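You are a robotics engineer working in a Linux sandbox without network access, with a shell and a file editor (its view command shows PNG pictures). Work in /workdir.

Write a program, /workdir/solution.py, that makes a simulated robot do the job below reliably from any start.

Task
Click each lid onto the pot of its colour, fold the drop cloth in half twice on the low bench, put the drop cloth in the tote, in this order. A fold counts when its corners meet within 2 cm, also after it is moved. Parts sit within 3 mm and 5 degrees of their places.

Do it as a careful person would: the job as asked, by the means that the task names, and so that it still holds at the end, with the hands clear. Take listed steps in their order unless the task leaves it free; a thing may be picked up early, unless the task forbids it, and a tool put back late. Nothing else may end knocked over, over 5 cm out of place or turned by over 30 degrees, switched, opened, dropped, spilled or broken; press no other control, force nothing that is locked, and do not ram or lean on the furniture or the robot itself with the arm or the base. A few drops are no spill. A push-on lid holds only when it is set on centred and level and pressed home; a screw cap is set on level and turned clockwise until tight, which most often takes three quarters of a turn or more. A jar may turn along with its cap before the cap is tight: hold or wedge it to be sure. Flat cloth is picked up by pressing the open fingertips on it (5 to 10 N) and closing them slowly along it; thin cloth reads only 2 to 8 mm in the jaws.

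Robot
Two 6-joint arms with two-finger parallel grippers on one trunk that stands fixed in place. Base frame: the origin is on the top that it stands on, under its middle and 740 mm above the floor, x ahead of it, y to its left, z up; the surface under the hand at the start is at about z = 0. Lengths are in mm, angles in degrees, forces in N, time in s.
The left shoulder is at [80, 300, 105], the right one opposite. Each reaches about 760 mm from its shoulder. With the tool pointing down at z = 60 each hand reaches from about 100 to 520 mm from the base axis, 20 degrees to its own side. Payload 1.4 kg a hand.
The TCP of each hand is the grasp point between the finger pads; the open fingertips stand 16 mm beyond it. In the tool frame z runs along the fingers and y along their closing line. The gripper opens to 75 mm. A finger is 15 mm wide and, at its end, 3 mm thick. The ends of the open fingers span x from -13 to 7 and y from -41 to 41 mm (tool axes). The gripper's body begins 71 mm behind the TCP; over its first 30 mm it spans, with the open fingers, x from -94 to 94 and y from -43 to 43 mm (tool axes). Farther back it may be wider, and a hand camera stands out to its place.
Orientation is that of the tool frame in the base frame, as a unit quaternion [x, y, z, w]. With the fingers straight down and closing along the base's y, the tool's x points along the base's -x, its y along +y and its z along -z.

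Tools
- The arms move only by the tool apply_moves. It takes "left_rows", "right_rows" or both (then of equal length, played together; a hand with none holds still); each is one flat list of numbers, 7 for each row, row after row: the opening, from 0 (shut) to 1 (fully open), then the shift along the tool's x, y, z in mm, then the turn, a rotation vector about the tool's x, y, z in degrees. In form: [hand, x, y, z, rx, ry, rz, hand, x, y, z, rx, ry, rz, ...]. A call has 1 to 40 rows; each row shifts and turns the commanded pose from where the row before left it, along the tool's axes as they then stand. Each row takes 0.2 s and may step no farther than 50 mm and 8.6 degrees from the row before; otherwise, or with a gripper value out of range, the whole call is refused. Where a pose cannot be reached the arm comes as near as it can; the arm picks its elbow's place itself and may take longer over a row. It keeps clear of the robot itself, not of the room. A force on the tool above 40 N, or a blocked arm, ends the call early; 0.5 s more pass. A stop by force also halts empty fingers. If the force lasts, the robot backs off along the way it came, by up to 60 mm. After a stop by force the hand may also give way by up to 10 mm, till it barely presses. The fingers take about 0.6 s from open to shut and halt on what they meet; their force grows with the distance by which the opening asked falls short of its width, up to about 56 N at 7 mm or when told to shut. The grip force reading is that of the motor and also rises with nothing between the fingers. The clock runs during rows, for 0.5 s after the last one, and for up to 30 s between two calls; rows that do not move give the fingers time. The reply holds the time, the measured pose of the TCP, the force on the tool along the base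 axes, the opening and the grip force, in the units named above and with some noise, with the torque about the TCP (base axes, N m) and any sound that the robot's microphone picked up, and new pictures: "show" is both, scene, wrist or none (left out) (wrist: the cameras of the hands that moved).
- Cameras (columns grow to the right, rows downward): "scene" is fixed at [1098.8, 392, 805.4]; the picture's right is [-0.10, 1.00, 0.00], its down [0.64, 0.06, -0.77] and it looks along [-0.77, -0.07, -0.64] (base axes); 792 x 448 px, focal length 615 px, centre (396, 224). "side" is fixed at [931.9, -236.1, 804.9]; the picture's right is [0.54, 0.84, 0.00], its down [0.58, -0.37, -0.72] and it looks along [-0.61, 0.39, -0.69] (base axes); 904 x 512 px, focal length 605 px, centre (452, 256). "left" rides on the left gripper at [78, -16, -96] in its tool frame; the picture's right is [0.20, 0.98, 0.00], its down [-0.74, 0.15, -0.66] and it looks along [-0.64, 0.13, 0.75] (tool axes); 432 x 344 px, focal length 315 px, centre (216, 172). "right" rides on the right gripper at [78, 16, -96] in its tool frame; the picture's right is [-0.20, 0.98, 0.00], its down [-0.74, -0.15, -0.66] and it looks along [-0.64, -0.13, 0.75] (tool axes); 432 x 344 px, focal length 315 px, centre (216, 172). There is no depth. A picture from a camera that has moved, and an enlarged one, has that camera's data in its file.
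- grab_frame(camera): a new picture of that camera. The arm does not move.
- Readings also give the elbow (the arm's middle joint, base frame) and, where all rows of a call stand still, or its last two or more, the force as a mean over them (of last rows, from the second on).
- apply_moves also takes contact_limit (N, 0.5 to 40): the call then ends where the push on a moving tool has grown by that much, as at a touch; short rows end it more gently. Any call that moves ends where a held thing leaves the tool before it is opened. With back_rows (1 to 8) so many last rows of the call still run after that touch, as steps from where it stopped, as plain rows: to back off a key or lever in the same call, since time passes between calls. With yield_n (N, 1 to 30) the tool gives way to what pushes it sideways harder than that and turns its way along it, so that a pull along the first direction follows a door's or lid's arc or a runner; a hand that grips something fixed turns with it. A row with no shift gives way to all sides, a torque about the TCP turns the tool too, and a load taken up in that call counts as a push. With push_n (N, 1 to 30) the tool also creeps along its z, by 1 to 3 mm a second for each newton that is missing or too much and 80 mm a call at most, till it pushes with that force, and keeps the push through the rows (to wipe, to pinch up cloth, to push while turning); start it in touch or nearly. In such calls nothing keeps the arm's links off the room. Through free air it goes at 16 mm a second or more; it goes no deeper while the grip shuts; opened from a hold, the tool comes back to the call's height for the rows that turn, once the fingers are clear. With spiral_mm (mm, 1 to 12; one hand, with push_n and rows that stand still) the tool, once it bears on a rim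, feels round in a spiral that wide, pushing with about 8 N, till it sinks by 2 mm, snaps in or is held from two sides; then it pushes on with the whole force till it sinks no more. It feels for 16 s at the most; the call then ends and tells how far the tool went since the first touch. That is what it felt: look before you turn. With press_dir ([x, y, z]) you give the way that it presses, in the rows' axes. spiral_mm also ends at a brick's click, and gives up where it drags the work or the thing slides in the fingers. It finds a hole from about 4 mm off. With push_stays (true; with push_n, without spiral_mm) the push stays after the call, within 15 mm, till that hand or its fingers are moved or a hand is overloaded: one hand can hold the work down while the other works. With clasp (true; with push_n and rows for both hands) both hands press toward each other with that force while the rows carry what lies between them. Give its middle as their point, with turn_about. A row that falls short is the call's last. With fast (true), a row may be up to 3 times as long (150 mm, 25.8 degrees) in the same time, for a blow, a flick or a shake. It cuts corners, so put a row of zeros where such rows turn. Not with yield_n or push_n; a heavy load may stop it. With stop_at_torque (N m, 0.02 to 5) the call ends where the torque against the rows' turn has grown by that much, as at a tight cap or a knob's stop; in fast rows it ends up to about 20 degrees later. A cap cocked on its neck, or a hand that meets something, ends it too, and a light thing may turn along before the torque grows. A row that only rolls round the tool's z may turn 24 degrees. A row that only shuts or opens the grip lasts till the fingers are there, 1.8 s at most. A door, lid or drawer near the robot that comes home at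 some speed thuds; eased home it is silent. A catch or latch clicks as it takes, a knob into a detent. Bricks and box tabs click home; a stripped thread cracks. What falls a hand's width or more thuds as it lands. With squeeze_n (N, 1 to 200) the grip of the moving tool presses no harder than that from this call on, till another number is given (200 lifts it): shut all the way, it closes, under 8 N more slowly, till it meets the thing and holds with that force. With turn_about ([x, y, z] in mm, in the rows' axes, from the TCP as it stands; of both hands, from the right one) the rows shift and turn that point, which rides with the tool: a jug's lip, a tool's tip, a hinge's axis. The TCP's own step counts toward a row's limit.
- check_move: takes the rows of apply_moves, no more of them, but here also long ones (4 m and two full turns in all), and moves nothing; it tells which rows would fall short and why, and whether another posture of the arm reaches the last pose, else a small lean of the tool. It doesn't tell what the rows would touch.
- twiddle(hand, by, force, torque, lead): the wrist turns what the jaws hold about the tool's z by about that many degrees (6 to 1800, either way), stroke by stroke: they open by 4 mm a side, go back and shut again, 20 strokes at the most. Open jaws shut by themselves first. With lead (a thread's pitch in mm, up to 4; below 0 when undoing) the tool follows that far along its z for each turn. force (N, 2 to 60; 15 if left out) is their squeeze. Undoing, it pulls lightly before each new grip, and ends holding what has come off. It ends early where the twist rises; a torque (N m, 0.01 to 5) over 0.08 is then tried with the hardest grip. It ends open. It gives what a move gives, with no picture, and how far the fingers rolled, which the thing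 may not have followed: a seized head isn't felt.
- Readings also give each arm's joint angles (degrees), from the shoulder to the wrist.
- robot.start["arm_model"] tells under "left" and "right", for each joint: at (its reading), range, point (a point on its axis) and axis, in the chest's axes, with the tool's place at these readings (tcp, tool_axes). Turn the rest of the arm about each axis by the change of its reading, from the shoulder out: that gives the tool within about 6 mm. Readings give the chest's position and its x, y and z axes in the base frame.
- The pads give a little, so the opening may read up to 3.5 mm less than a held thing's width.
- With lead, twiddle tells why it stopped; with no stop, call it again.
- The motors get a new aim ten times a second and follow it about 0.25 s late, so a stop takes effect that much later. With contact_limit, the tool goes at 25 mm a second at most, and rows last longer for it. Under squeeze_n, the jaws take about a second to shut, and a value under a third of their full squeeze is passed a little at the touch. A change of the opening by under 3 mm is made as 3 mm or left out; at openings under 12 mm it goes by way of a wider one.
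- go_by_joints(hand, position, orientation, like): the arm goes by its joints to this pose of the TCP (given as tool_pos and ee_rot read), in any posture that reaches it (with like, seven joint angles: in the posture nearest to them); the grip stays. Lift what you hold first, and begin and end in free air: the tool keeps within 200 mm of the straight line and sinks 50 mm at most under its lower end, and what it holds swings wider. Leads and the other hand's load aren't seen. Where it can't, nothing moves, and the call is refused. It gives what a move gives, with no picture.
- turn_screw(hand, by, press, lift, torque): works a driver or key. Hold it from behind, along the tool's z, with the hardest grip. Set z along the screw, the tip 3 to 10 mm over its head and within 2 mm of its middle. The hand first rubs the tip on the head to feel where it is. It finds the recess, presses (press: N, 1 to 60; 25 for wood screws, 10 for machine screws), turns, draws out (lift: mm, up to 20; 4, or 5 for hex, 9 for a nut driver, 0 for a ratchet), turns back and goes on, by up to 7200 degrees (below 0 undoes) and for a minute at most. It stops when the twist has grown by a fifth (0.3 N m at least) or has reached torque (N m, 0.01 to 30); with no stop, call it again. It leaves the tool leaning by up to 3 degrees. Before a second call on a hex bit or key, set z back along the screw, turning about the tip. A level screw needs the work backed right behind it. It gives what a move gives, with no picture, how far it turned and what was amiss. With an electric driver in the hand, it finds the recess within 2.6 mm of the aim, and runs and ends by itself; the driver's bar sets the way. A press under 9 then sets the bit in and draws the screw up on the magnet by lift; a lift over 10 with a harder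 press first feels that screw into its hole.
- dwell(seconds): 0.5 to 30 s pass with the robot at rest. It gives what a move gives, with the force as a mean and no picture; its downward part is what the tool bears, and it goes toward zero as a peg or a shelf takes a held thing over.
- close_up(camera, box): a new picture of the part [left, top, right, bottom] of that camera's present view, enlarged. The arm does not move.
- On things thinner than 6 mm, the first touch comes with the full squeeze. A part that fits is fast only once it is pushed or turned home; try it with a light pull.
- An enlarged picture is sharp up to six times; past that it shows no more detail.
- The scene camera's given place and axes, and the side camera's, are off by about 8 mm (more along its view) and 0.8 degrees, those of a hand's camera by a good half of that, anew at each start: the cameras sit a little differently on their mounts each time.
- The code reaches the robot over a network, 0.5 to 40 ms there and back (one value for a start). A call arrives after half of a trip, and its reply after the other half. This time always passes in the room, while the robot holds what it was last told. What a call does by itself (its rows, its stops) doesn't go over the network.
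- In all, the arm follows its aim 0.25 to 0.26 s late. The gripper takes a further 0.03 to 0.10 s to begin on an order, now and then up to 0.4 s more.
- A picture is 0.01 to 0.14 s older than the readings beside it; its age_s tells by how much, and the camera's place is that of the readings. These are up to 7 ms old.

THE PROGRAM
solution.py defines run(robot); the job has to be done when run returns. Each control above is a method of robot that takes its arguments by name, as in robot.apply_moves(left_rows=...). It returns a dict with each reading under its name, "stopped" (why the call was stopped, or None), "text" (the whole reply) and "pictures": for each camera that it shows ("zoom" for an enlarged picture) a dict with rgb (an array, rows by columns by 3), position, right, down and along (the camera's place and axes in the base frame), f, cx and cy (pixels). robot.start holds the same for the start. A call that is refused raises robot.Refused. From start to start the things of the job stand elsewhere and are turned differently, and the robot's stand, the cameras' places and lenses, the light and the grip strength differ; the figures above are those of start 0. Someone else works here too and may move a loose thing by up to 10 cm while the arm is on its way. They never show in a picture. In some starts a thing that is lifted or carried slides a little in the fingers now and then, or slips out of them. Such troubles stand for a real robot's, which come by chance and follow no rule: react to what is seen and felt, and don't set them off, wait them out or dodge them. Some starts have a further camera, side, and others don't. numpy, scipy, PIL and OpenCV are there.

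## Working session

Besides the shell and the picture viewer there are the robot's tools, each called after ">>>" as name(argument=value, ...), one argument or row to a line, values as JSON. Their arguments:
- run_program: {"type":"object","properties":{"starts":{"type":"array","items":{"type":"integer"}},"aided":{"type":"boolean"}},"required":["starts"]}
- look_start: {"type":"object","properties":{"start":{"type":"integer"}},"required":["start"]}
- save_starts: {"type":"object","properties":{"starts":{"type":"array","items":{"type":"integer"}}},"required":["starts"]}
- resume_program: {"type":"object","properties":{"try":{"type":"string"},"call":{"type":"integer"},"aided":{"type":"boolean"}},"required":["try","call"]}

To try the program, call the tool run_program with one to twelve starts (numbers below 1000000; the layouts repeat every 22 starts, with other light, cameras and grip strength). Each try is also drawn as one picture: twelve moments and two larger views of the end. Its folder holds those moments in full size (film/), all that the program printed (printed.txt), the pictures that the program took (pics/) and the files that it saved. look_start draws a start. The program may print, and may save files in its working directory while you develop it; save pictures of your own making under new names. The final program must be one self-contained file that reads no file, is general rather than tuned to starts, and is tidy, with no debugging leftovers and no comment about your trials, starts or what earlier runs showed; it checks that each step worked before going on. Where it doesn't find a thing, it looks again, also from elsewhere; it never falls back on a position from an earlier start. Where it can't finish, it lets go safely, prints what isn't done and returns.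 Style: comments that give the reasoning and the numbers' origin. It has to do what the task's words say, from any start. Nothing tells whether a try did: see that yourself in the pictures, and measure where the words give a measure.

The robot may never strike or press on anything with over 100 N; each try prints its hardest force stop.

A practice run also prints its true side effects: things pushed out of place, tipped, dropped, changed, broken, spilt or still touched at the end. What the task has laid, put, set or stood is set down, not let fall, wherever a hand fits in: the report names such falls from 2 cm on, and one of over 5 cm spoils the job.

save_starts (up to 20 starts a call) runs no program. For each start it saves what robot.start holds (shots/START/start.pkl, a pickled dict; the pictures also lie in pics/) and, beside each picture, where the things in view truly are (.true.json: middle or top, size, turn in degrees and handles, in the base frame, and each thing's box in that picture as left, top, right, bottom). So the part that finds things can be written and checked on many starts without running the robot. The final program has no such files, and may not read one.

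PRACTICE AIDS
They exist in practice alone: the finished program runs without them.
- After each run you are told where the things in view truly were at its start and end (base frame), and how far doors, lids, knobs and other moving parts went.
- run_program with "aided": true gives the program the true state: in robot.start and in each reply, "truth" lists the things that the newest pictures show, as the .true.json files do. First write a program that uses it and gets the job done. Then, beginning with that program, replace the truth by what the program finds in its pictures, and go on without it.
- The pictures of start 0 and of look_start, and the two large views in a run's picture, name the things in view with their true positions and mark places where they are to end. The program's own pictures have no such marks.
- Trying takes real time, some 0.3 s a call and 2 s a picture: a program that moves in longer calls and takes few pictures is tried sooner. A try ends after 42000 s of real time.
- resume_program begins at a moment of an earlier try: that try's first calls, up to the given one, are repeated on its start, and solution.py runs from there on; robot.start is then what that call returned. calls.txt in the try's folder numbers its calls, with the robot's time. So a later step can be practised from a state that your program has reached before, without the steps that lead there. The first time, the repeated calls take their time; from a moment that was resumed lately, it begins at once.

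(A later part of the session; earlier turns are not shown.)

```bash
cd /workdir; cat src/g_chart.py
```

```text
# ----------------------------------------------------------------------------
# Seeing the cloth on the bench
# ----------------------------------------------------------------------------

HEM = 9.0  # a dark stitch line runs this far inside each edge


class Corner:
    """A corner of the cloth's outline; inward is the heading of its bisector."""

    def __init__(self, place, inward):
        self.place, self.inward = at_height(place, 1.0), inward
        self.angle = 90 * DEG
        self.straight = 0.0  # the share of the worse edge that lies on a line
        self.hems = np.zeros(2)  # how dark the stitch lines are, right and left

    def edge(self, side):
        """The way along the right (-1) or left (1) edge, and the way out over it."""
        way = self.inward + side * self.angle / 2
        return along(way), along(way + side * np.pi / 2)

    @property
    def square(self):
        return abs(self.angle - 90 * DEG) < 14 * DEG and self.straight > 0.6

    @property
    def flat(self):
        """Only a true corner that lies about flat shows the stitch line along both edges."""
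        return self.hems.min() > 0.012 and 55 < self.angle / DEG < 115 and self.straight > 0.45

    @property
    def likely(self):
        """Worth a closer look; from afar the stitches are faint."""
        return self.flat or self.square and (self.hems.min() > 0 or self.hems.max() > 0.03)

    def __repr__(self):
        return 'Corner(%s in %.0f angle %.0f straight %.2f hems %s)' % (self.place[:2], self.inward / DEG, self.angle / DEG, self.straight, self.hems * 100)


class Chart:
    """A square of the bench as seen from above, drawn from one picture."""

    def __init__(self, shot, centre, half, room, step=1.0, z=1.0):
        self.shot, self.step = shot, step
        count = len(np.arange(-half, half + 1, step))
        self.places = square_round(centre, half, step, z).reshape(count, count, 3)
        # Things up to the pots' and the tote's height may stand in the line of sight.
        way = shot.place - self.places
        self.seen = shot.sees(self.places)
        for up in (0, 30, 62):
            self.seen &= room(self.places + way * up / way[..., 2:]) > 4
        blur = max(0.6, 0.5 * step / shot.mm_per_pixel(centre))
        rgb = cv2.GaussianBlur(shot.rgb.astype(np.float32), (0, 0), blur)
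        red, self.light, blue = (np.log(shot.sample(rgb[..., c], self.places) + 6) for c in range(3))
        # Cloth that faces up is about 0.25 paler than the wood. The weight of red is the one
        # at which the warm sun and its shadows cancel.
        self.pale = blue - 0.75 * red
        self.pale -= self.level_of_wood()
        self.cloth = np.clip((self.pale - 0.05) / 0.12, 0, 1) * self.seen

    def level_of_wood(self):
        """A plane through the commonest low values; sheen and lens shade tilt it."""
        if self.seen.sum() < 200:
            return 0.0
        offsets = (self.places - self.places.mean((0, 1)))[..., :2] / 100
        terms = np.dstack([offsets, np.ones(self.seen.shape)])
        level = np.percentile(self.pale[self.seen], 30)
        for _ in range(5):
            wood = self.seen & (np.abs(self.pale - level) < 0.08)
            a = terms[wood]
            level = terms @ np.linalg.solve(a.T @ a + np.diag([0.03, 0.03, 1e-6]) * (len(a) + 1),
                                            a.T @ self.pale[wood])
        return level

    def at(self, image, points):
        index = (np.asarray(points) - self.places[0, 0]) / self.step
        return map_coordinates(image, [index[..., 0], index[..., 1]], float, order=1)

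    def corner_fits(self, places, headings, length=40):
        """How well right angles at these places, facing these ways, part cloth from wood."""
        fits = []
        for way in headings:
            sides = []
            for side in (-1, 1):
                ahead, out = Corner(UP, way).edge(side)
                inner = np.arange(7, length, 4)[:, None] * ahead - 3.5 * out
                outer = np.arange(-9, length, 4)[:, None] * ahead + 4 * out
                inside, outside = (self.at(self.cloth, places[:, None] + strip).mean(1)
                                   for strip in (inner, outer))
                unseen = 1 - self.at(self.seen, places[:, None] + outer).mean(1)
                sides.append(inside - outside - 0.6 * unseen)
            fits.append(np.minimum(*sides))
        return np.array(fits)

    def stack(self, expected, reach):
        """The outline's corner where several layers lie on each other, or None."""
        places = square_round(expected.place, reach, 1.5, 1.0)
        headings = expected.inward + np.arange(-21, 22, 3) * DEG
        fits = self.corner_fits(places, headings, 56)
        way, k = np.nonzero(fits > fits.max() - 0.06)
        corner = Corner(places[k].mean(0), headings[way].mean())
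        for k, side in enumerate((-1, 1)):
            corner.hems[k] = self.stitches(corner, side, np.arange(5, 24, 0.5)).max()
        note('stack', fits.max(), corner, 'expected', expected.place)
        return corner if fits.max() > 0.45 else None

    def corners(self, near, reach, inward, spread):
        """The corners within reach of a place that face about this way, the best first."""
        rim = cv2.morphologyEx((self.cloth > 0.5).astype(np.uint8), cv2.MORPH_GRADIENT,
                               np.ones((5, 5), np.uint8)) > 0
        rim &= self.seen & (norm((self.places - near)[..., :2]) < reach)
        every = max(1, round(2 / self.step))
        places = self.places[::every, ::every][rim[::every, ::every]]
        headings = inward + np.arange(-spread, spread + DEG, 8 * DEG)
        fits = self.corner_fits(places, headings)
        found = []
        while fits.size and fits.max() > 0.45 and len(found) < 4:
            way, k = np.unravel_index(fits.argmax(), fits.shape)
            found.append(self.refine(Corner(places[k], headings[way])))
            fits[:, norm(places - places[k]) < 22] = 0
        return sorted(found, key=lambda c: (c.flat, c.square), reverse=True)

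    def refine(self, corner):
        """Lays the corner's two edges on the steepest steps from cloth to wood."""
        lengths = np.arange(5, 46, 1.5)
        for reach in (6, 3):
            steps = np.arange(-reach - 2, reach + 2.1, 0.5)
            lines, shares = [], []
            for side in (-1, 1):
                ahead, out = corner.edge(side)
                points = corner.place + lengths[:, None, None] * ahead + steps[:, None] * out
                pale = self.at(self.pale, points)
                drop = pale[:, :-6] - pale[:, 6:]
                found = steps[3:-3][drop.argmax(1)]
                seen = self.at(self.seen, points).min(1) > 0.9
                sharp = seen & (drop.max(1) > 0.06)
                weights, line = sharp.astype(float), np.zeros(2)
                terms = np.c_[np.ones(len(lengths)), lengths / 25]
                for _ in range(4):
                    weighted = terms.T * weights
                    line = np.linalg.solve(weighted @ terms + 0.02 * np.eye(2), weighted @ found)
                    weights = sharp / (1 + (found - terms @ line) ** 2)
                shares.append((weights > 0.35).sum() / max(seen.sum(), 14))
                lines.append((corner.place + line[0] * out, unit(ahead + line[1] / 25 * out)))
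            (a, right), (b, left) = lines
            shift = np.linalg.solve(np.c_[right[:2], -left[:2]], (b - a)[:2])[0]
            corner.place, corner.inward = a + shift * right, heading(right + left)
            corner.angle, corner.straight = np.arccos(right @ left), min(shares)
        for k, side in enumerate((-1, 1)):
            corner.hems[k] = self.stitches(corner, side, HEM + np.arange(-2, 2.1, 0.5)).max()
        return corner

    def stitches(self, corner, side, insets):
        """How much darker than their two sides lines at these insets from an edge are."""
        ahead, out = corner.edge(side)
        points = (corner.place + np.arange(12, 46, 1.5)[:, None, None] * ahead
                  - insets[:, None] * out)
        apart = max(2.0, 2.2 * self.shot.mm_per_pixel(corner.place)) * out
        middle, *sides = (self.at(self.light, points + k * apart) for k in (0, -1, 1))
        seen = self.at(self.seen, points).min(1) > 0.9
        if seen.sum() < 6:
            return 0 * insets
        return np.median((np.minimum(*sides) - middle)[seen], axis=0)

    def top_corner(self, corner, reach=45):
        """Where layers lie on each other at this corner: the place of the top one's corner, or
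        None. Its stitch lines make the innermost dark angle."""
        apart = max(2.0, 2.2 * self.shot.mm_per_pixel(corner.place))
        apexes = square_round(corner.place + HEM * np.sqrt(2) * along(corner.inward), reach, 1.0, 1.0)
        headings = corner.inward + np.arange(-18, 19, 3) * DEG
        fits = []
        for way in headings:
            sides = []
            for side in (-1, 1):
                ahead, out = Corner(corner.place, way).edge(side)
                middle, *flanks = (self.at(self.light, self.places + k * apart * out) for k in (0, -1, 1))
                darkness = (np.minimum(*flanks) - middle) * self.seen
                line = apexes[:, None] + np.arange(2, 34, 2.0)[:, None] * ahead
                sides.append(np.percentile(self.at(darkness, line), 30, axis=1))
            fits.append(np.minimum(*sides))
        fits = np.array(fits)
        way, k = np.nonzero(fits > max(0.012, 0.4 * fits.max()))
        if not len(k):
            return None
        inner = apexes[k] @ along(corner.inward)
        best = np.where(inner > inner.max() - 4, fits[way, k], 0).argmax()
        note('top', fits.max() * 100, fits[way[best], k[best]] * 100, (headings[way[best]] - corner.inward) / DEG)
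        return apexes[k[best]] - HEM * np.sqrt(2) * along(headings[way[best]])

    def disc(self, radius):
        return cv2.getStructuringElement(cv2.MORPH_ELLIPSE, (2 * round(radius / self.step) + 1,) * 2)

    def silhouette(self):
        """Where crumpled cloth hides the wood, and where that can be told. Its shaded sides
        are not pale, but sharp edges enclose them. The wood's grain runs along y."""
        smooth = cv2.GaussianBlur(self.pale, (0, 0), 1.5 / self.step)
        slope_x, slope_y = np.gradient(smooth, self.step)
        slope = np.hypot(0.5 * slope_x, slope_y)
        sure = cv2.erode(self.seen.astype(np.uint8), self.disc(5)) > 0
        grain = np.median(slope[sure]) if sure.any() else 0
        mask = sure & ((slope > max(0.012, 5 * grain)) | (smooth > 0.13))
        mask = cv2.morphologyEx(mask.astype(np.uint8), cv2.MORPH_CLOSE, self.disc(6))
        mask = cv2.erode(binary_fill_holes(mask).astype(np.uint8), self.disc(2))
        return cv2.morphologyEx(mask, cv2.MORPH_OPEN, self.disc(4)), sure


def cloth_places(charts):
    """The largest patch that most of these charts show as cloth. What stands high above the
    bench falls on other places in each view, and is voted out."""
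    masks, sure = np.array([chart.silhouette() for chart in charts]).swapaxes(0, 1)
    cloth = (masks & sure).sum(0) > 0.6 * sure.sum(0)
    labels = cv2.connectedComponents(cv2.dilate(cloth.astype(np.uint8), charts[0].disc(8)))[1]
    largest = np.bincount(labels[cloth], minlength=1).argmax()
    return charts[0].places[cloth & (labels == largest)]
```

```bash
cd /workdir; cat src/h_spread.py
```

```text
# ----------------------------------------------------------------------------
# Spreading the crumpled cloth: getting the two corners of a short edge in hand
# ----------------------------------------------------------------------------

LONG, SHORT = 480.0, 330.0  # the cloth's sides
DIAGONAL = np.hypot(LONG, SHORT)
# A hanging corner tucks itself under unless it is dragged from its first touch: the hands go
# 1.6 times as far ahead as they sink. These are the ends of their way: ahead of where the corner
# comes to lie, and up from where it just touches the bench.
FLAP_WAY = ((-100, 32), (125, -108))
GENTLY = (3, 6)  # easing out over a whole swing of the cloth leaves it hanging still
ALOFT = 540.0  # held this high, a long edge hangs clear of the pots
ANY_WAY = {"spread": 45, "both_ways": True}  # how a hand may face where that doesn't matter


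class Hold:
    """How a hand has pinched a corner, relative to the corner's bisector. A pinch cannot turn
    over, so only one of the corner's edges can run to the other hand without a twist. The hold
    is fit if that one is known to be the short edge."""

    def __init__(self, arm, corner):
        self.neat, self.fit = corner.flat, False
        self.inset = (arm.tip - corner.place) @ turn(2, corner.inward) * [1, 1, 0]
        self.yaw = wrap(yaw_of(arm.pose[1]) - corner.inward)
        self.setbacks = 0


class Frames:
    """Places on the bench with a way ahead; across runs from the far arm's side to the near
    arm's. Indexing picks some of them."""

    def __init__(self, origin, yaw, side):
        self.origin, self.yaw, self.side = origin, yaw, side

    def __getitem__(self, index):
        return Frames(self.origin[index], self.yaw[index], self.side)

    def __call__(self, ahead, across=0.0, up=0.0):
        ahead, across, up = (np.asarray(length)[..., None] for length in (ahead, across, up))
        return (self.origin + ahead * along(self.yaw)
                + across * self.side * along(self.yaw + np.pi / 2) + up * UP)

    def measure(self, place):
        """How far ahead and across a place lies."""
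        return ((place - self.origin) @ turn(2, self.yaw))[:2] * [1, self.side]


def cheapest(frames, *stages):
    """The frame with the least sum of three costs. Each stage thins out the field for the
    next, dearer one."""
    total = np.zeros(len(frames.yaw))
    for stage, most in zip(stages, (None, 1000, 1)):
        total = total + stage(frames)
        best = np.argsort(total)[:np.isfinite(total).sum()][:most]
        if not len(best):
            raise Trouble("the arms find no room for the cloth")
        frames, total = frames[best], total[best]
    note('frame', frames.origin[0], frames.yaw[0] / DEG, 'cost', total[0])
    return frames[0]


def outermost(places, way):
    """The tip of a patch of cloth in this direction, taken as a corner."""
    tip = places[(places @ way).argmax()]
    near = places[norm(places - tip) < 35]
    return Corner(tip, heading(unit(near.mean(0) - tip) - 0.4 * way))


class Spreader(Hands):
    # The cloth is worked on between board and tote. The arm next to that place is called the
    # near one; the far one only just gets there.
    @cached_property
    def middle(self):
        if not self.tote:
            raise Trouble("the tote is not in sight")
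        return at_height((self.board + self.tote.place) / 2, 0)

    @cached_property
    def near(self):
        return min(self.arms, key=lambda arm: norm(arm.base - self.middle))

    @property
    def far(self):
        return self.other(self.near)

    def frames(self, yaws):
        x, y, yaw = grid(np.arange(130, 620, 20.0), self.middle[1] + np.arange(-400, 401, 20),
                         yaws * DEG)
        return Frames(np.c_[x, y, 0 * x], yaw, self.near.side)

    def chart(self, shot, centre, half=150, step=1.25):
        keep(self, shot)
        return Chart(shot, at_height(centre, 0), half, self.room, step)

    def drapes(self, height):
        return [Layer(height)] + [Drape(arm.tip) for arm in self.arms if arm.hold]

    # -- taking hold and letting go -------------------------------------------

    def approach(self, arm, corner, inset, **options):
        """Brings the open fingers over a corner. Gives their attitude and the close view."""
        opening = 2 * inset + 17
        place = corner.place + inset * along(corner.inward)
        tool = self.plan_touch(arm, place, corner.inward, opening=opening, **options)
        self.set_jaws({arm: opening}, 2)
        self.among(self.drapes(35), lambda: self.travel(arm, arm.for_tip(place + 42 * UP, tool)))
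        return tool, self.chart(self.hand_shot(arm), corner.place, 80, 0.75)

    def pinch(self, arm, corner, tool, inset):
        """Scoops a corner up: the fingertips stand on the bench to both sides of it."""
        note('pinch', arm.name, corner, 'yaw', yaw_of(tool) / DEG, 'lean', np.arccos(-tool[2, 2]) / DEG)
        place = corner.place + inset * along(corner.inward)
        if self.room_for_fingers(place, tool, arm.opening) > 8 and self.squeeze_on(arm, place, tool):
            arm.hold = Hold(arm, corner)
        else:
            self.let_go([arm])
        return arm.hold is not None

    def take_end(self, arm, end, **options):
        """Pinches an end of the cloth, whatever its shape; after a miss, farther in."""
        for inset in (20, 45):
            tool, chart = self.approach(arm, end, 20, **options)
            seen = self.find_end(chart, end.place, end.inward, 30)
            if seen and (seen.flat or not end.flat):
                end = seen
            if inset > 20:
                end = Corner(end.place + (inset - 20) * along(end.inward), end.inward)
            if self.pinch(arm, end, tool, 20):
                return
        raise Trouble("the fingers missed the cloth")

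    def try_corner(self, arm, corner, inset, **options):
        """Pinches a corner if it looks right from close by too. Gives it, or None."""
        try:
            tool, chart = self.approach(arm, corner, inset, **options)
        except Trouble as trouble:
            note('no approach', corner, trouble)
            return None
        corners = chart.corners(corner.place, 30, corner.inward, 32 * DEG)
        note('close', corners)
        for close in corners[:1]:
            if close.flat or close.square and corner.flat:
                close.hems = np.maximum(close.hems, corner.hems)
                if self.pinch(arm, close, tool, inset):
                    return close
        return None

    def take_corner(self, arm, places, wanted=None, inset=20, **options):
        """Looks at these places in turn, and pinches the first flat corner that is wanted, or
        else another."""
        def candidates():
            others = []
            for place in places:
                self.set_jaws({arm: JAW})
                shot = self.look_at(arm, place, heading(place - arm.base), self.drapes(70), 300)
                corners = self.chart(shot, place, 180).corners(place, 160, 0, np.pi) if shot else []
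                note('corners', arm.name, place, corners)
                for corner in corners:
                    if corner.likely and (not wanted or wanted(corner)):
                        yield corner
                    elif corner.likely:
                        others.append(corner)
            yield from sorted(others, key=lambda corner: not corner.flat)

        tried = []
        for corner in candidates():
            if all(norm(corner.place - place) > 25 for place in tried):
                tried.append(corner.place)
                taken = self.try_corner(arm, corner, inset, **(options or ANY_WAY))
                if taken:
                    return taken
        return None

    def let_go(self, arms, height=110):
        self.set_jaws({arm: 45 for arm in arms})
        for arm in arms:
            arm.hold, arm.dropped = None, arm.tip
        self.carry({arm: [arm.tip + 15 * UP, at_height(arm.tip, max(arm.tip[2] + 20, height))]
                    for arm in arms}, speed=120)

    def put_down(self, arm):
        """Lowers what this hand holds onto free bench, and lets go."""
        other = self.other(arm)
        if not other.hold:
            self.among(self.drapes(100), lambda: self.park(at_height(arm.tip, 0)[None], [other]))
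        places = self.frames(np.zeros(1)).origin
        cost = (norm(places - at_height(arm.tip, 0)) / 40
                + shortfall(self.room(places), 60 + arm.tip[2] / 4, 20) / 8)
        for up in (50, min(arm.tip[2], 450)):
            cost += self.strain_aloft(arm, places + up * UP)
        if other.hold:
            cost += shortfall(norm((places - other.tip)[:, :2]), 280, 0) / 10
        for _ in range(3):
            place = places[cost.argmin()]
            cost += 20 * (norm(places - place) < 80)
            if arm.opening < 0.4 or arm.tip[2] < 70 and self.room(arm.tip) > 0:
                break
            with suppress(Trouble):
                self.carry({arm: [at_height(place, arm.tip[2]), place + 50 * UP]})
        with suppress(Trouble):
            self.let_go([arm])

    def regroup(self):
        """After a setback the better hold, if it is a true corner, gets one more attempt."""
        for arm in self.arms:
            if arm.opening < 0.4:
                arm.hold = None
        holders = [arm for arm in (self.near, self.far) if arm.hold]
        for arm in sorted(holders, key=lambda arm: (arm.hold.fit, arm.hold.neat)):
            arm.hold.setbacks += 1
            if self.other(arm).hold or not arm.hold.neat or arm.hold.setbacks > 2:
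                self.put_down(arm)

    # -- the cloth as it lies ---------------------------------------------------

    def find_cloth(self):
        """The places on the bench that the cloth covers."""
        field = square_round(self.middle, 300, 60, 0)
        self.among([Layer(100)], lambda: self.park(field[self.room(field) > 0]))
        shots = self.fixed_shots(box_corners(self.middle + 30 * UP, [300, 400, 30]))
        places = cloth_places([self.chart(shot, self.middle, 440, 3) for shot in shots])
        centre = places.mean(0) if len(places) > 200 else self.middle
        radial = heading(centre - self.near.base)
        self.set_jaws({self.near: JAW})
        shots += [self.look_at(self.near, centre, radial + off * DEG, [Layer(100)], 460)
                  for off in (-60, 60)]
        return cloth_places([self.chart(shot, centre, 340, 2.5) for shot in shots if shot])

    def take_any_end(self):
        """The near hand takes a flat corner, or else a thin end that sticks out: that is
        likely a single layer close to a corner."""
        arm, places = self.near, self.find_cloth()
        if len(places) < 400:
            raise Trouble("the cloth is not in sight")
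        centre, options = places.mean(0), []
        for way in RING[::2]:
            end = outermost(places, way)
            place = end.place + 20 * along(end.inward)
            # Behind the heap an end may be only its top; the end last held has led nowhere.
            cost = ((norm(places - end.place) < 70).sum() / 40 - norm(end.place - centre) / 20
                    + 3 * way @ unit(centre - arm.base) + shortfall(self.room(place), 40, 15)
                    + shortfall(norm(end.place - arm.dropped), 130, 0) / 3
                    + self.strain_at_bench(arm, place, end.inward, opening=60, **ANY_WAY)[0][0] / 4)
            options.append((cost, end))
        ends = []
        for cost, end in sorted(options, key=lambda option: option[0]):
            if cost < np.inf and all(norm(end.place - other.place) > 110 for other in ends):
                ends.append(end)
        if self.take_corner(arm, [end.place for end in ends[:4]]):
            return
        for end in ends[:3]:
            with suppress(Trouble):
                return self.take_end(arm, self.look_for_end(arm, end, 40) or end, **ANY_WAY)
        raise Trouble("no end of the cloth is to be had")

    def find_end(self, chart, near, inward, reach):
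        """The cloth's end that points against this heading: a flat corner, or just its tip."""
        places = cloth_places([chart])
        places = places[norm(places - near) < reach + 35]
        if len(places) * chart.step ** 2 < 300:
            return None
        tip = outermost(places, -along(inward))
        flat = [c for c in chart.corners(tip.place, 100, inward, 96 * DEG) if c.flat]
        return min(flat, key=lambda corner: norm(corner.place - tip.place), default=tip)

    def look_for_end(self, arm, expected, reach):
        """Follows the cloth's end with the camera, till it is in the middle of the view."""
        self.set_jaws({arm: JAW})
        end, place = None, expected.place
        for _ in range(3):
            shot = self.look_at(arm, place, expected.inward, self.drapes(60), 300)
            end = shot and self.find_end(self.chart(shot, place, 190), place, expected.inward, reach)
            if not end or norm(end.place - place) < 50 or norm(end.place - expected.place) > 150:
                break
            place = end.place
        return end

    # -- the tail: the lowest point of hanging cloth is at or near a corner -----

    def plan_tail(self, holder, taker, length):
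        def lying(f):
            return sum(shortfall(self.room(f(ahead)), 80, least) for ahead, least
                       in ((-60, 10), (0, 45), (150, -20))) / 10

        def holding(f):
            return (self.strain_aloft(holder, f(-70, 0, length + 20))
                    + self.strain_aloft(holder, f(240, 0, length - 190))
                    + np.abs(wrap(f.yaw - heading(f(0) - taker.base))) / (15 * DEG)
                    + shortfall(-norm(f(0) - at_height(taker.base, 0)), -480, -580) / 10)

        def taking(f):
            return sum(self.strain_at_bench(taker, f(ahead), f.yaw)[0] for ahead in (-30, 60)) / 2

        return cheapest(self.frames(np.arange(-90, 91, 15)), lying, holding, taking)

    def take_tail(self, holder):
        """Hangs the cloth from one hand and drags its tail onto the bench for the other. Gives
        about how much cloth is between them."""
        taker = self.other(holder)
        length = DIAGONAL - 40 if holder.hold.neat else 480 if holder.opening < 3.3 else 380
        for _ in range(3):
            frame = self.plan_tail(holder, taker, length)
            self.among(self.drapes(100), lambda: self.park(frame(0)[None], [taker]))
            self.carry({holder: [holder.tip + 50 * UP, frame(-70, 0, min(length + 100, 570))]}, speed=220)
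            self.shake(np.cross(UP, unit(at_height(holder.tip - holder.base, 0))))
            self.carry({holder: [frame(-70, 0, length + 20)]}, rest=8)
            self.carry({holder: [frame(90, 0, length - 75), frame(240, 0, length - 190)]}, speed=130)
            end = self.look_for_end(taker, Corner(frame(0), frame.yaw), 150)
            # A tail that has not touched the bench shows beyond the hand, or not at all.
            ahead = (end.place - frame(0)) @ along(frame.yaw) if end else 170
            length = np.clip(length - min(ahead, 170), 280, DIAGONAL)
            note('tail', frame(0), end, 'ahead', ahead, 'length', length)
            if ahead < 110:
                with suppress(Trouble):
                    self.take_end(taker, end, **ANY_WAY)
                    return length
        raise Trouble("the cloth's tail is not to be had")

    # -- two hands ------------------------------------------------------------

    def stretch(self, least):
        """Takes the hands apart in the air till the cloth holds them back, and shakes it out.
        Gives their distance."""
        far, near = self.far, self.near
        # Between the arms, and ahead enough for both to be at ease.
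        frame = Frames(np.array([380, near.side * (250 - least) / 3, ALOFT]), 0.0, near.side)
        goals = {far: frame(0), near: frame(0, least)}
        self.carry({arm: [arm.tip + 45 * UP * (arm.tip[2] < 400), goal] for arm, goal in goals.items()},
                   {arm: tool_axes(heading(goal - arm.base)) for arm, goal in goals.items()},
                   speed=200, rest=1)
        self.shake(along(0.0))
        span = norm(near.tip - far.tip)
        while span < DIAGONAL:
            self.carry({near: [near.tip + frame(0, 24) - frame(0)]}, speed=90, rest=1)
            gain, span = norm(near.tip - far.tip) - span, norm(near.tip - far.tip)
            if gain < 13:
                break
        self.carry({near: [near.tip + frame(0, -50) - frame(0)]})
        self.shake(along(0.0))
        return span

    def shake(self, way):
        """Swings the cloth to and fro near its own pace of about once a second. That throws
        off a flap that hangs over the held edge."""
        beats, aims = np.array([1, 0, -1, 0] * 3 + [0] * 4), {}
        for arm in (arm for arm in self.arms if arm.hold):
            strokes = {0: np.zeros(6)}
            for beat in (1, -1):
                q = arm.q
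                for reach in np.arange(1, 6) * 22:
                    farther = posture(arm, arm.tip + beat * reach * way, arm.pose[1], q)
                    if np.abs(farther - arm.q).max() > 28 * DEG or not self.is_free(arm, farther)[0]:
                        break
                    q = farther
                strokes[beat] = q - arm.q
            aims[arm] = [arm.aim + strokes[beat] for beat in beats]
            note('shake', arm.name, [int(norm(arm.forward(arm.q + strokes[b])[0] - arm.pose[0])) for b in (1, -1)])
        self.send(aims, fast=True)
        if any(arm.opening < 0.4 for arm in aims):
            raise Trouble("the cloth has slipped out")

    def plan_flap(self, taker, holds, inward):
        """The origin is where the corner comes to lie; inward is its bisector in the frame."""
        def lying(f):
            clear = sum(shortfall(self.room(f(*at)), wanted, least) for at, wanted, least in (
                ((-90, 0), 40, 5), ((0, 0), 90, 45), ((80, -70), 40, -10), ((80, 70), 40, -10)))
            # Where it hangs at first, the cloth has to keep off the trunk and the arms' feet.
            line = np.linspace(*(across for across, _ in holds.values()), 3)
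            return (clear + sum(shortfall(f(FLAP_WAY[0][0], at)[:, 0], 190, 110)
                                + shortfall(self.from_front(f(200, at)), 50, -np.inf) / 4 for at in line)) / 8

        def holding(f):
            return sum(self.strain_aloft(arm, f(ahead, across, max(up + rise, 50)))
                       for arm, (across, up) in holds.items() for ahead, rise in FLAP_WAY
                       ) + shortfall(-norm(f(0) - at_height(taker.base, 0)), -460, -580) / 12

        def taking(f):
            return sum(self.strain_at_bench(taker, f(*at), f.yaw + f.side * inward)[0]
                       for at in ((-30, 0), (45, 40), (45, -40))) / 3

        return cheapest(self.frames(np.arange(-40, 41, 10)), lying, holding, taking)

    def way_to_rest(self, arm, frame, across):
        """Lays the hand's end of the cloth down beyond the flap, if need be on pots or tote."""
        ahead, share, up = grid(np.arange(120, 301, 20), [1, 0.85, 0.7, 0.55], [50, 105, 140])
        places = frame(ahead, share * across, up)
        cost = (self.strain_aloft(arm, places) + up / 30 + 10 * (1 - share)
                + np.abs(ahead - 110 - 0.5 * arm.tip[2]) / 25
                + shortfall(self.from_front(places), 60, -np.inf) / 8
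                + np.where(up < 100, shortfall(self.room(places), 60, 30) / 8, 0))
        place = places[cost.argmin()]
        return [at_height(place, max(place[2], min(arm.tip[2], 105))), place]

    def regrip(self, taker, holds, inward, wanted):
        """Drags a hanging corner onto the bench, where it lies flat; one hand lets go and takes
        it. holds: how far across and up from that corner each hand is."""
        frame = self.plan_flap(taker, holds, inward)
        (back, high), (ahead, low) = FLAP_WAY
        above = np.clip(ALOFT - max(up for _, up in holds.values()), high, high + 50)
        self.carry({arm: [frame(back, across, up + above)] for arm, (across, up) in holds.items()},
                   speed=200, rest=2, ease=GENTLY)
        see(self, 'hang')
        self.carry({arm: [frame(back + 1, across, up + high), frame(ahead, across, max(up + low, 50))]
                    for arm, (across, up) in holds.items()}, speed=170)
        self.carry({arm: self.way_to_rest(arm, frame, across) for arm, (across, _) in holds.items()
                    if arm is taker or arm.tip[2] > 230})
        see(self, 'flaps')
        self.let_go([taker])
        toward = np.sign(holds[taker][0] - holds[self.other(taker)][0])
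        places = [frame(-25), frame(80, -70 * toward), frame(0, 110 * toward), frame(-90, -50 * toward),
                  frame(60, 210 * toward)]
        corner = self.take_corner(taker, places, lambda corner: wanted(corner, frame),
                                  inset=18, spread=30)
        if not corner:
            raise Trouble("no corner of the cloth lies flat")
        note('landed', (corner.place - frame(0)) @ turn(2, frame.yaw), wanted(corner, frame))
        return wanted(corner, frame)

    def take_flap(self, taker, span, edge):
        """One hand takes the corner that a short edge joins to the other hand's. That edge hangs
        at right angles to a held long edge, else at the angle that the span leaves it. Raising
        the taker lifts the other corners off the bench, and brings the far hand nearer."""
        keeper, way = self.other(taker), 1 if taker is self.near else -1
        if edge and span < LONG + 10:
            angle, tilt, length = 90 * DEG, 20 * DEG, SHORT - 11
        else:
            angle = np.arccos(np.clip(SHORT / (span + 30), SHORT / DIAGONAL, 0.77))
            tilt, length = (8 if taker is self.near else 20) * DEG, SHORT - 25  # a round ridge
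        holds = {keeper: length * np.array([-way * np.cos(angle - tilt), np.sin(angle - tilt)])}
        holds[taker] = holds[keeper] + max(span - 25, 230) * np.array([way * np.cos(tilt), np.sin(tilt)])
        self.regrip(taker, holds, way * (angle - tilt - 45 * DEG), lambda corner, frame: (
            norm(corner.place - taker.dropped) > 110 and norm(corner.place - keeper.tip) < SHORT + 25))

    def take_lower_corner(self, taker, span):
        """A fit hand changes to the corner at the end of its long edge. Laid down, that one shows
        its other face, so the new hold is fit as well, and diagonal to the other hand's."""
        way = 1 if taker is self.far else -1
        holds = {taker: (0, LONG - 11), self.other(taker): (way * max(span - 15, 230), LONG - 11)}
        meant = self.regrip(taker, holds, way * 45 * DEG,
                            lambda corner, frame: norm(corner.place - frame(20)) < 130)
        taker.hold.fit = meant

    def take_short_edge(self):
        """From the cloth as it lies or is held to its hanging untwisted by a short edge. A hand
        that takes a short edge's other end is fit by that; the hand that waits is not changed."""
        far, near = self.far, self.near
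        if not (far.hold or near.hold):
            self.take_any_end()
            see(self, 'end')
        least, fresh = 250, None
        if not (far.hold and near.hold):
            least = np.clip(self.take_tail(near if near.hold else far) - 130, 230, 450)
            see(self, 'tail %d' % least)
        for _ in range(7):
            span = self.stretch(least)
            short = span < SHORT + 50
            if short and fresh:
                fresh.hold.fit = True
            see(self, 'span %d' % span)
            fit = [arm for arm in (near, far) if arm.hold.fit]
            if short and len(fit) == 2:
                return
            if short and fit:
                self.take_lower_corner(fit[0], span)
                fresh = None
            else:
                edge, fresh = fresh is not None, far if near.hold.fit else near
                self.take_flap(fresh, span, edge)
            least = np.clip(norm(near.tip - far.tip) - 50, 250, 420)
        raise Trouble("the cloth does not open out")
```

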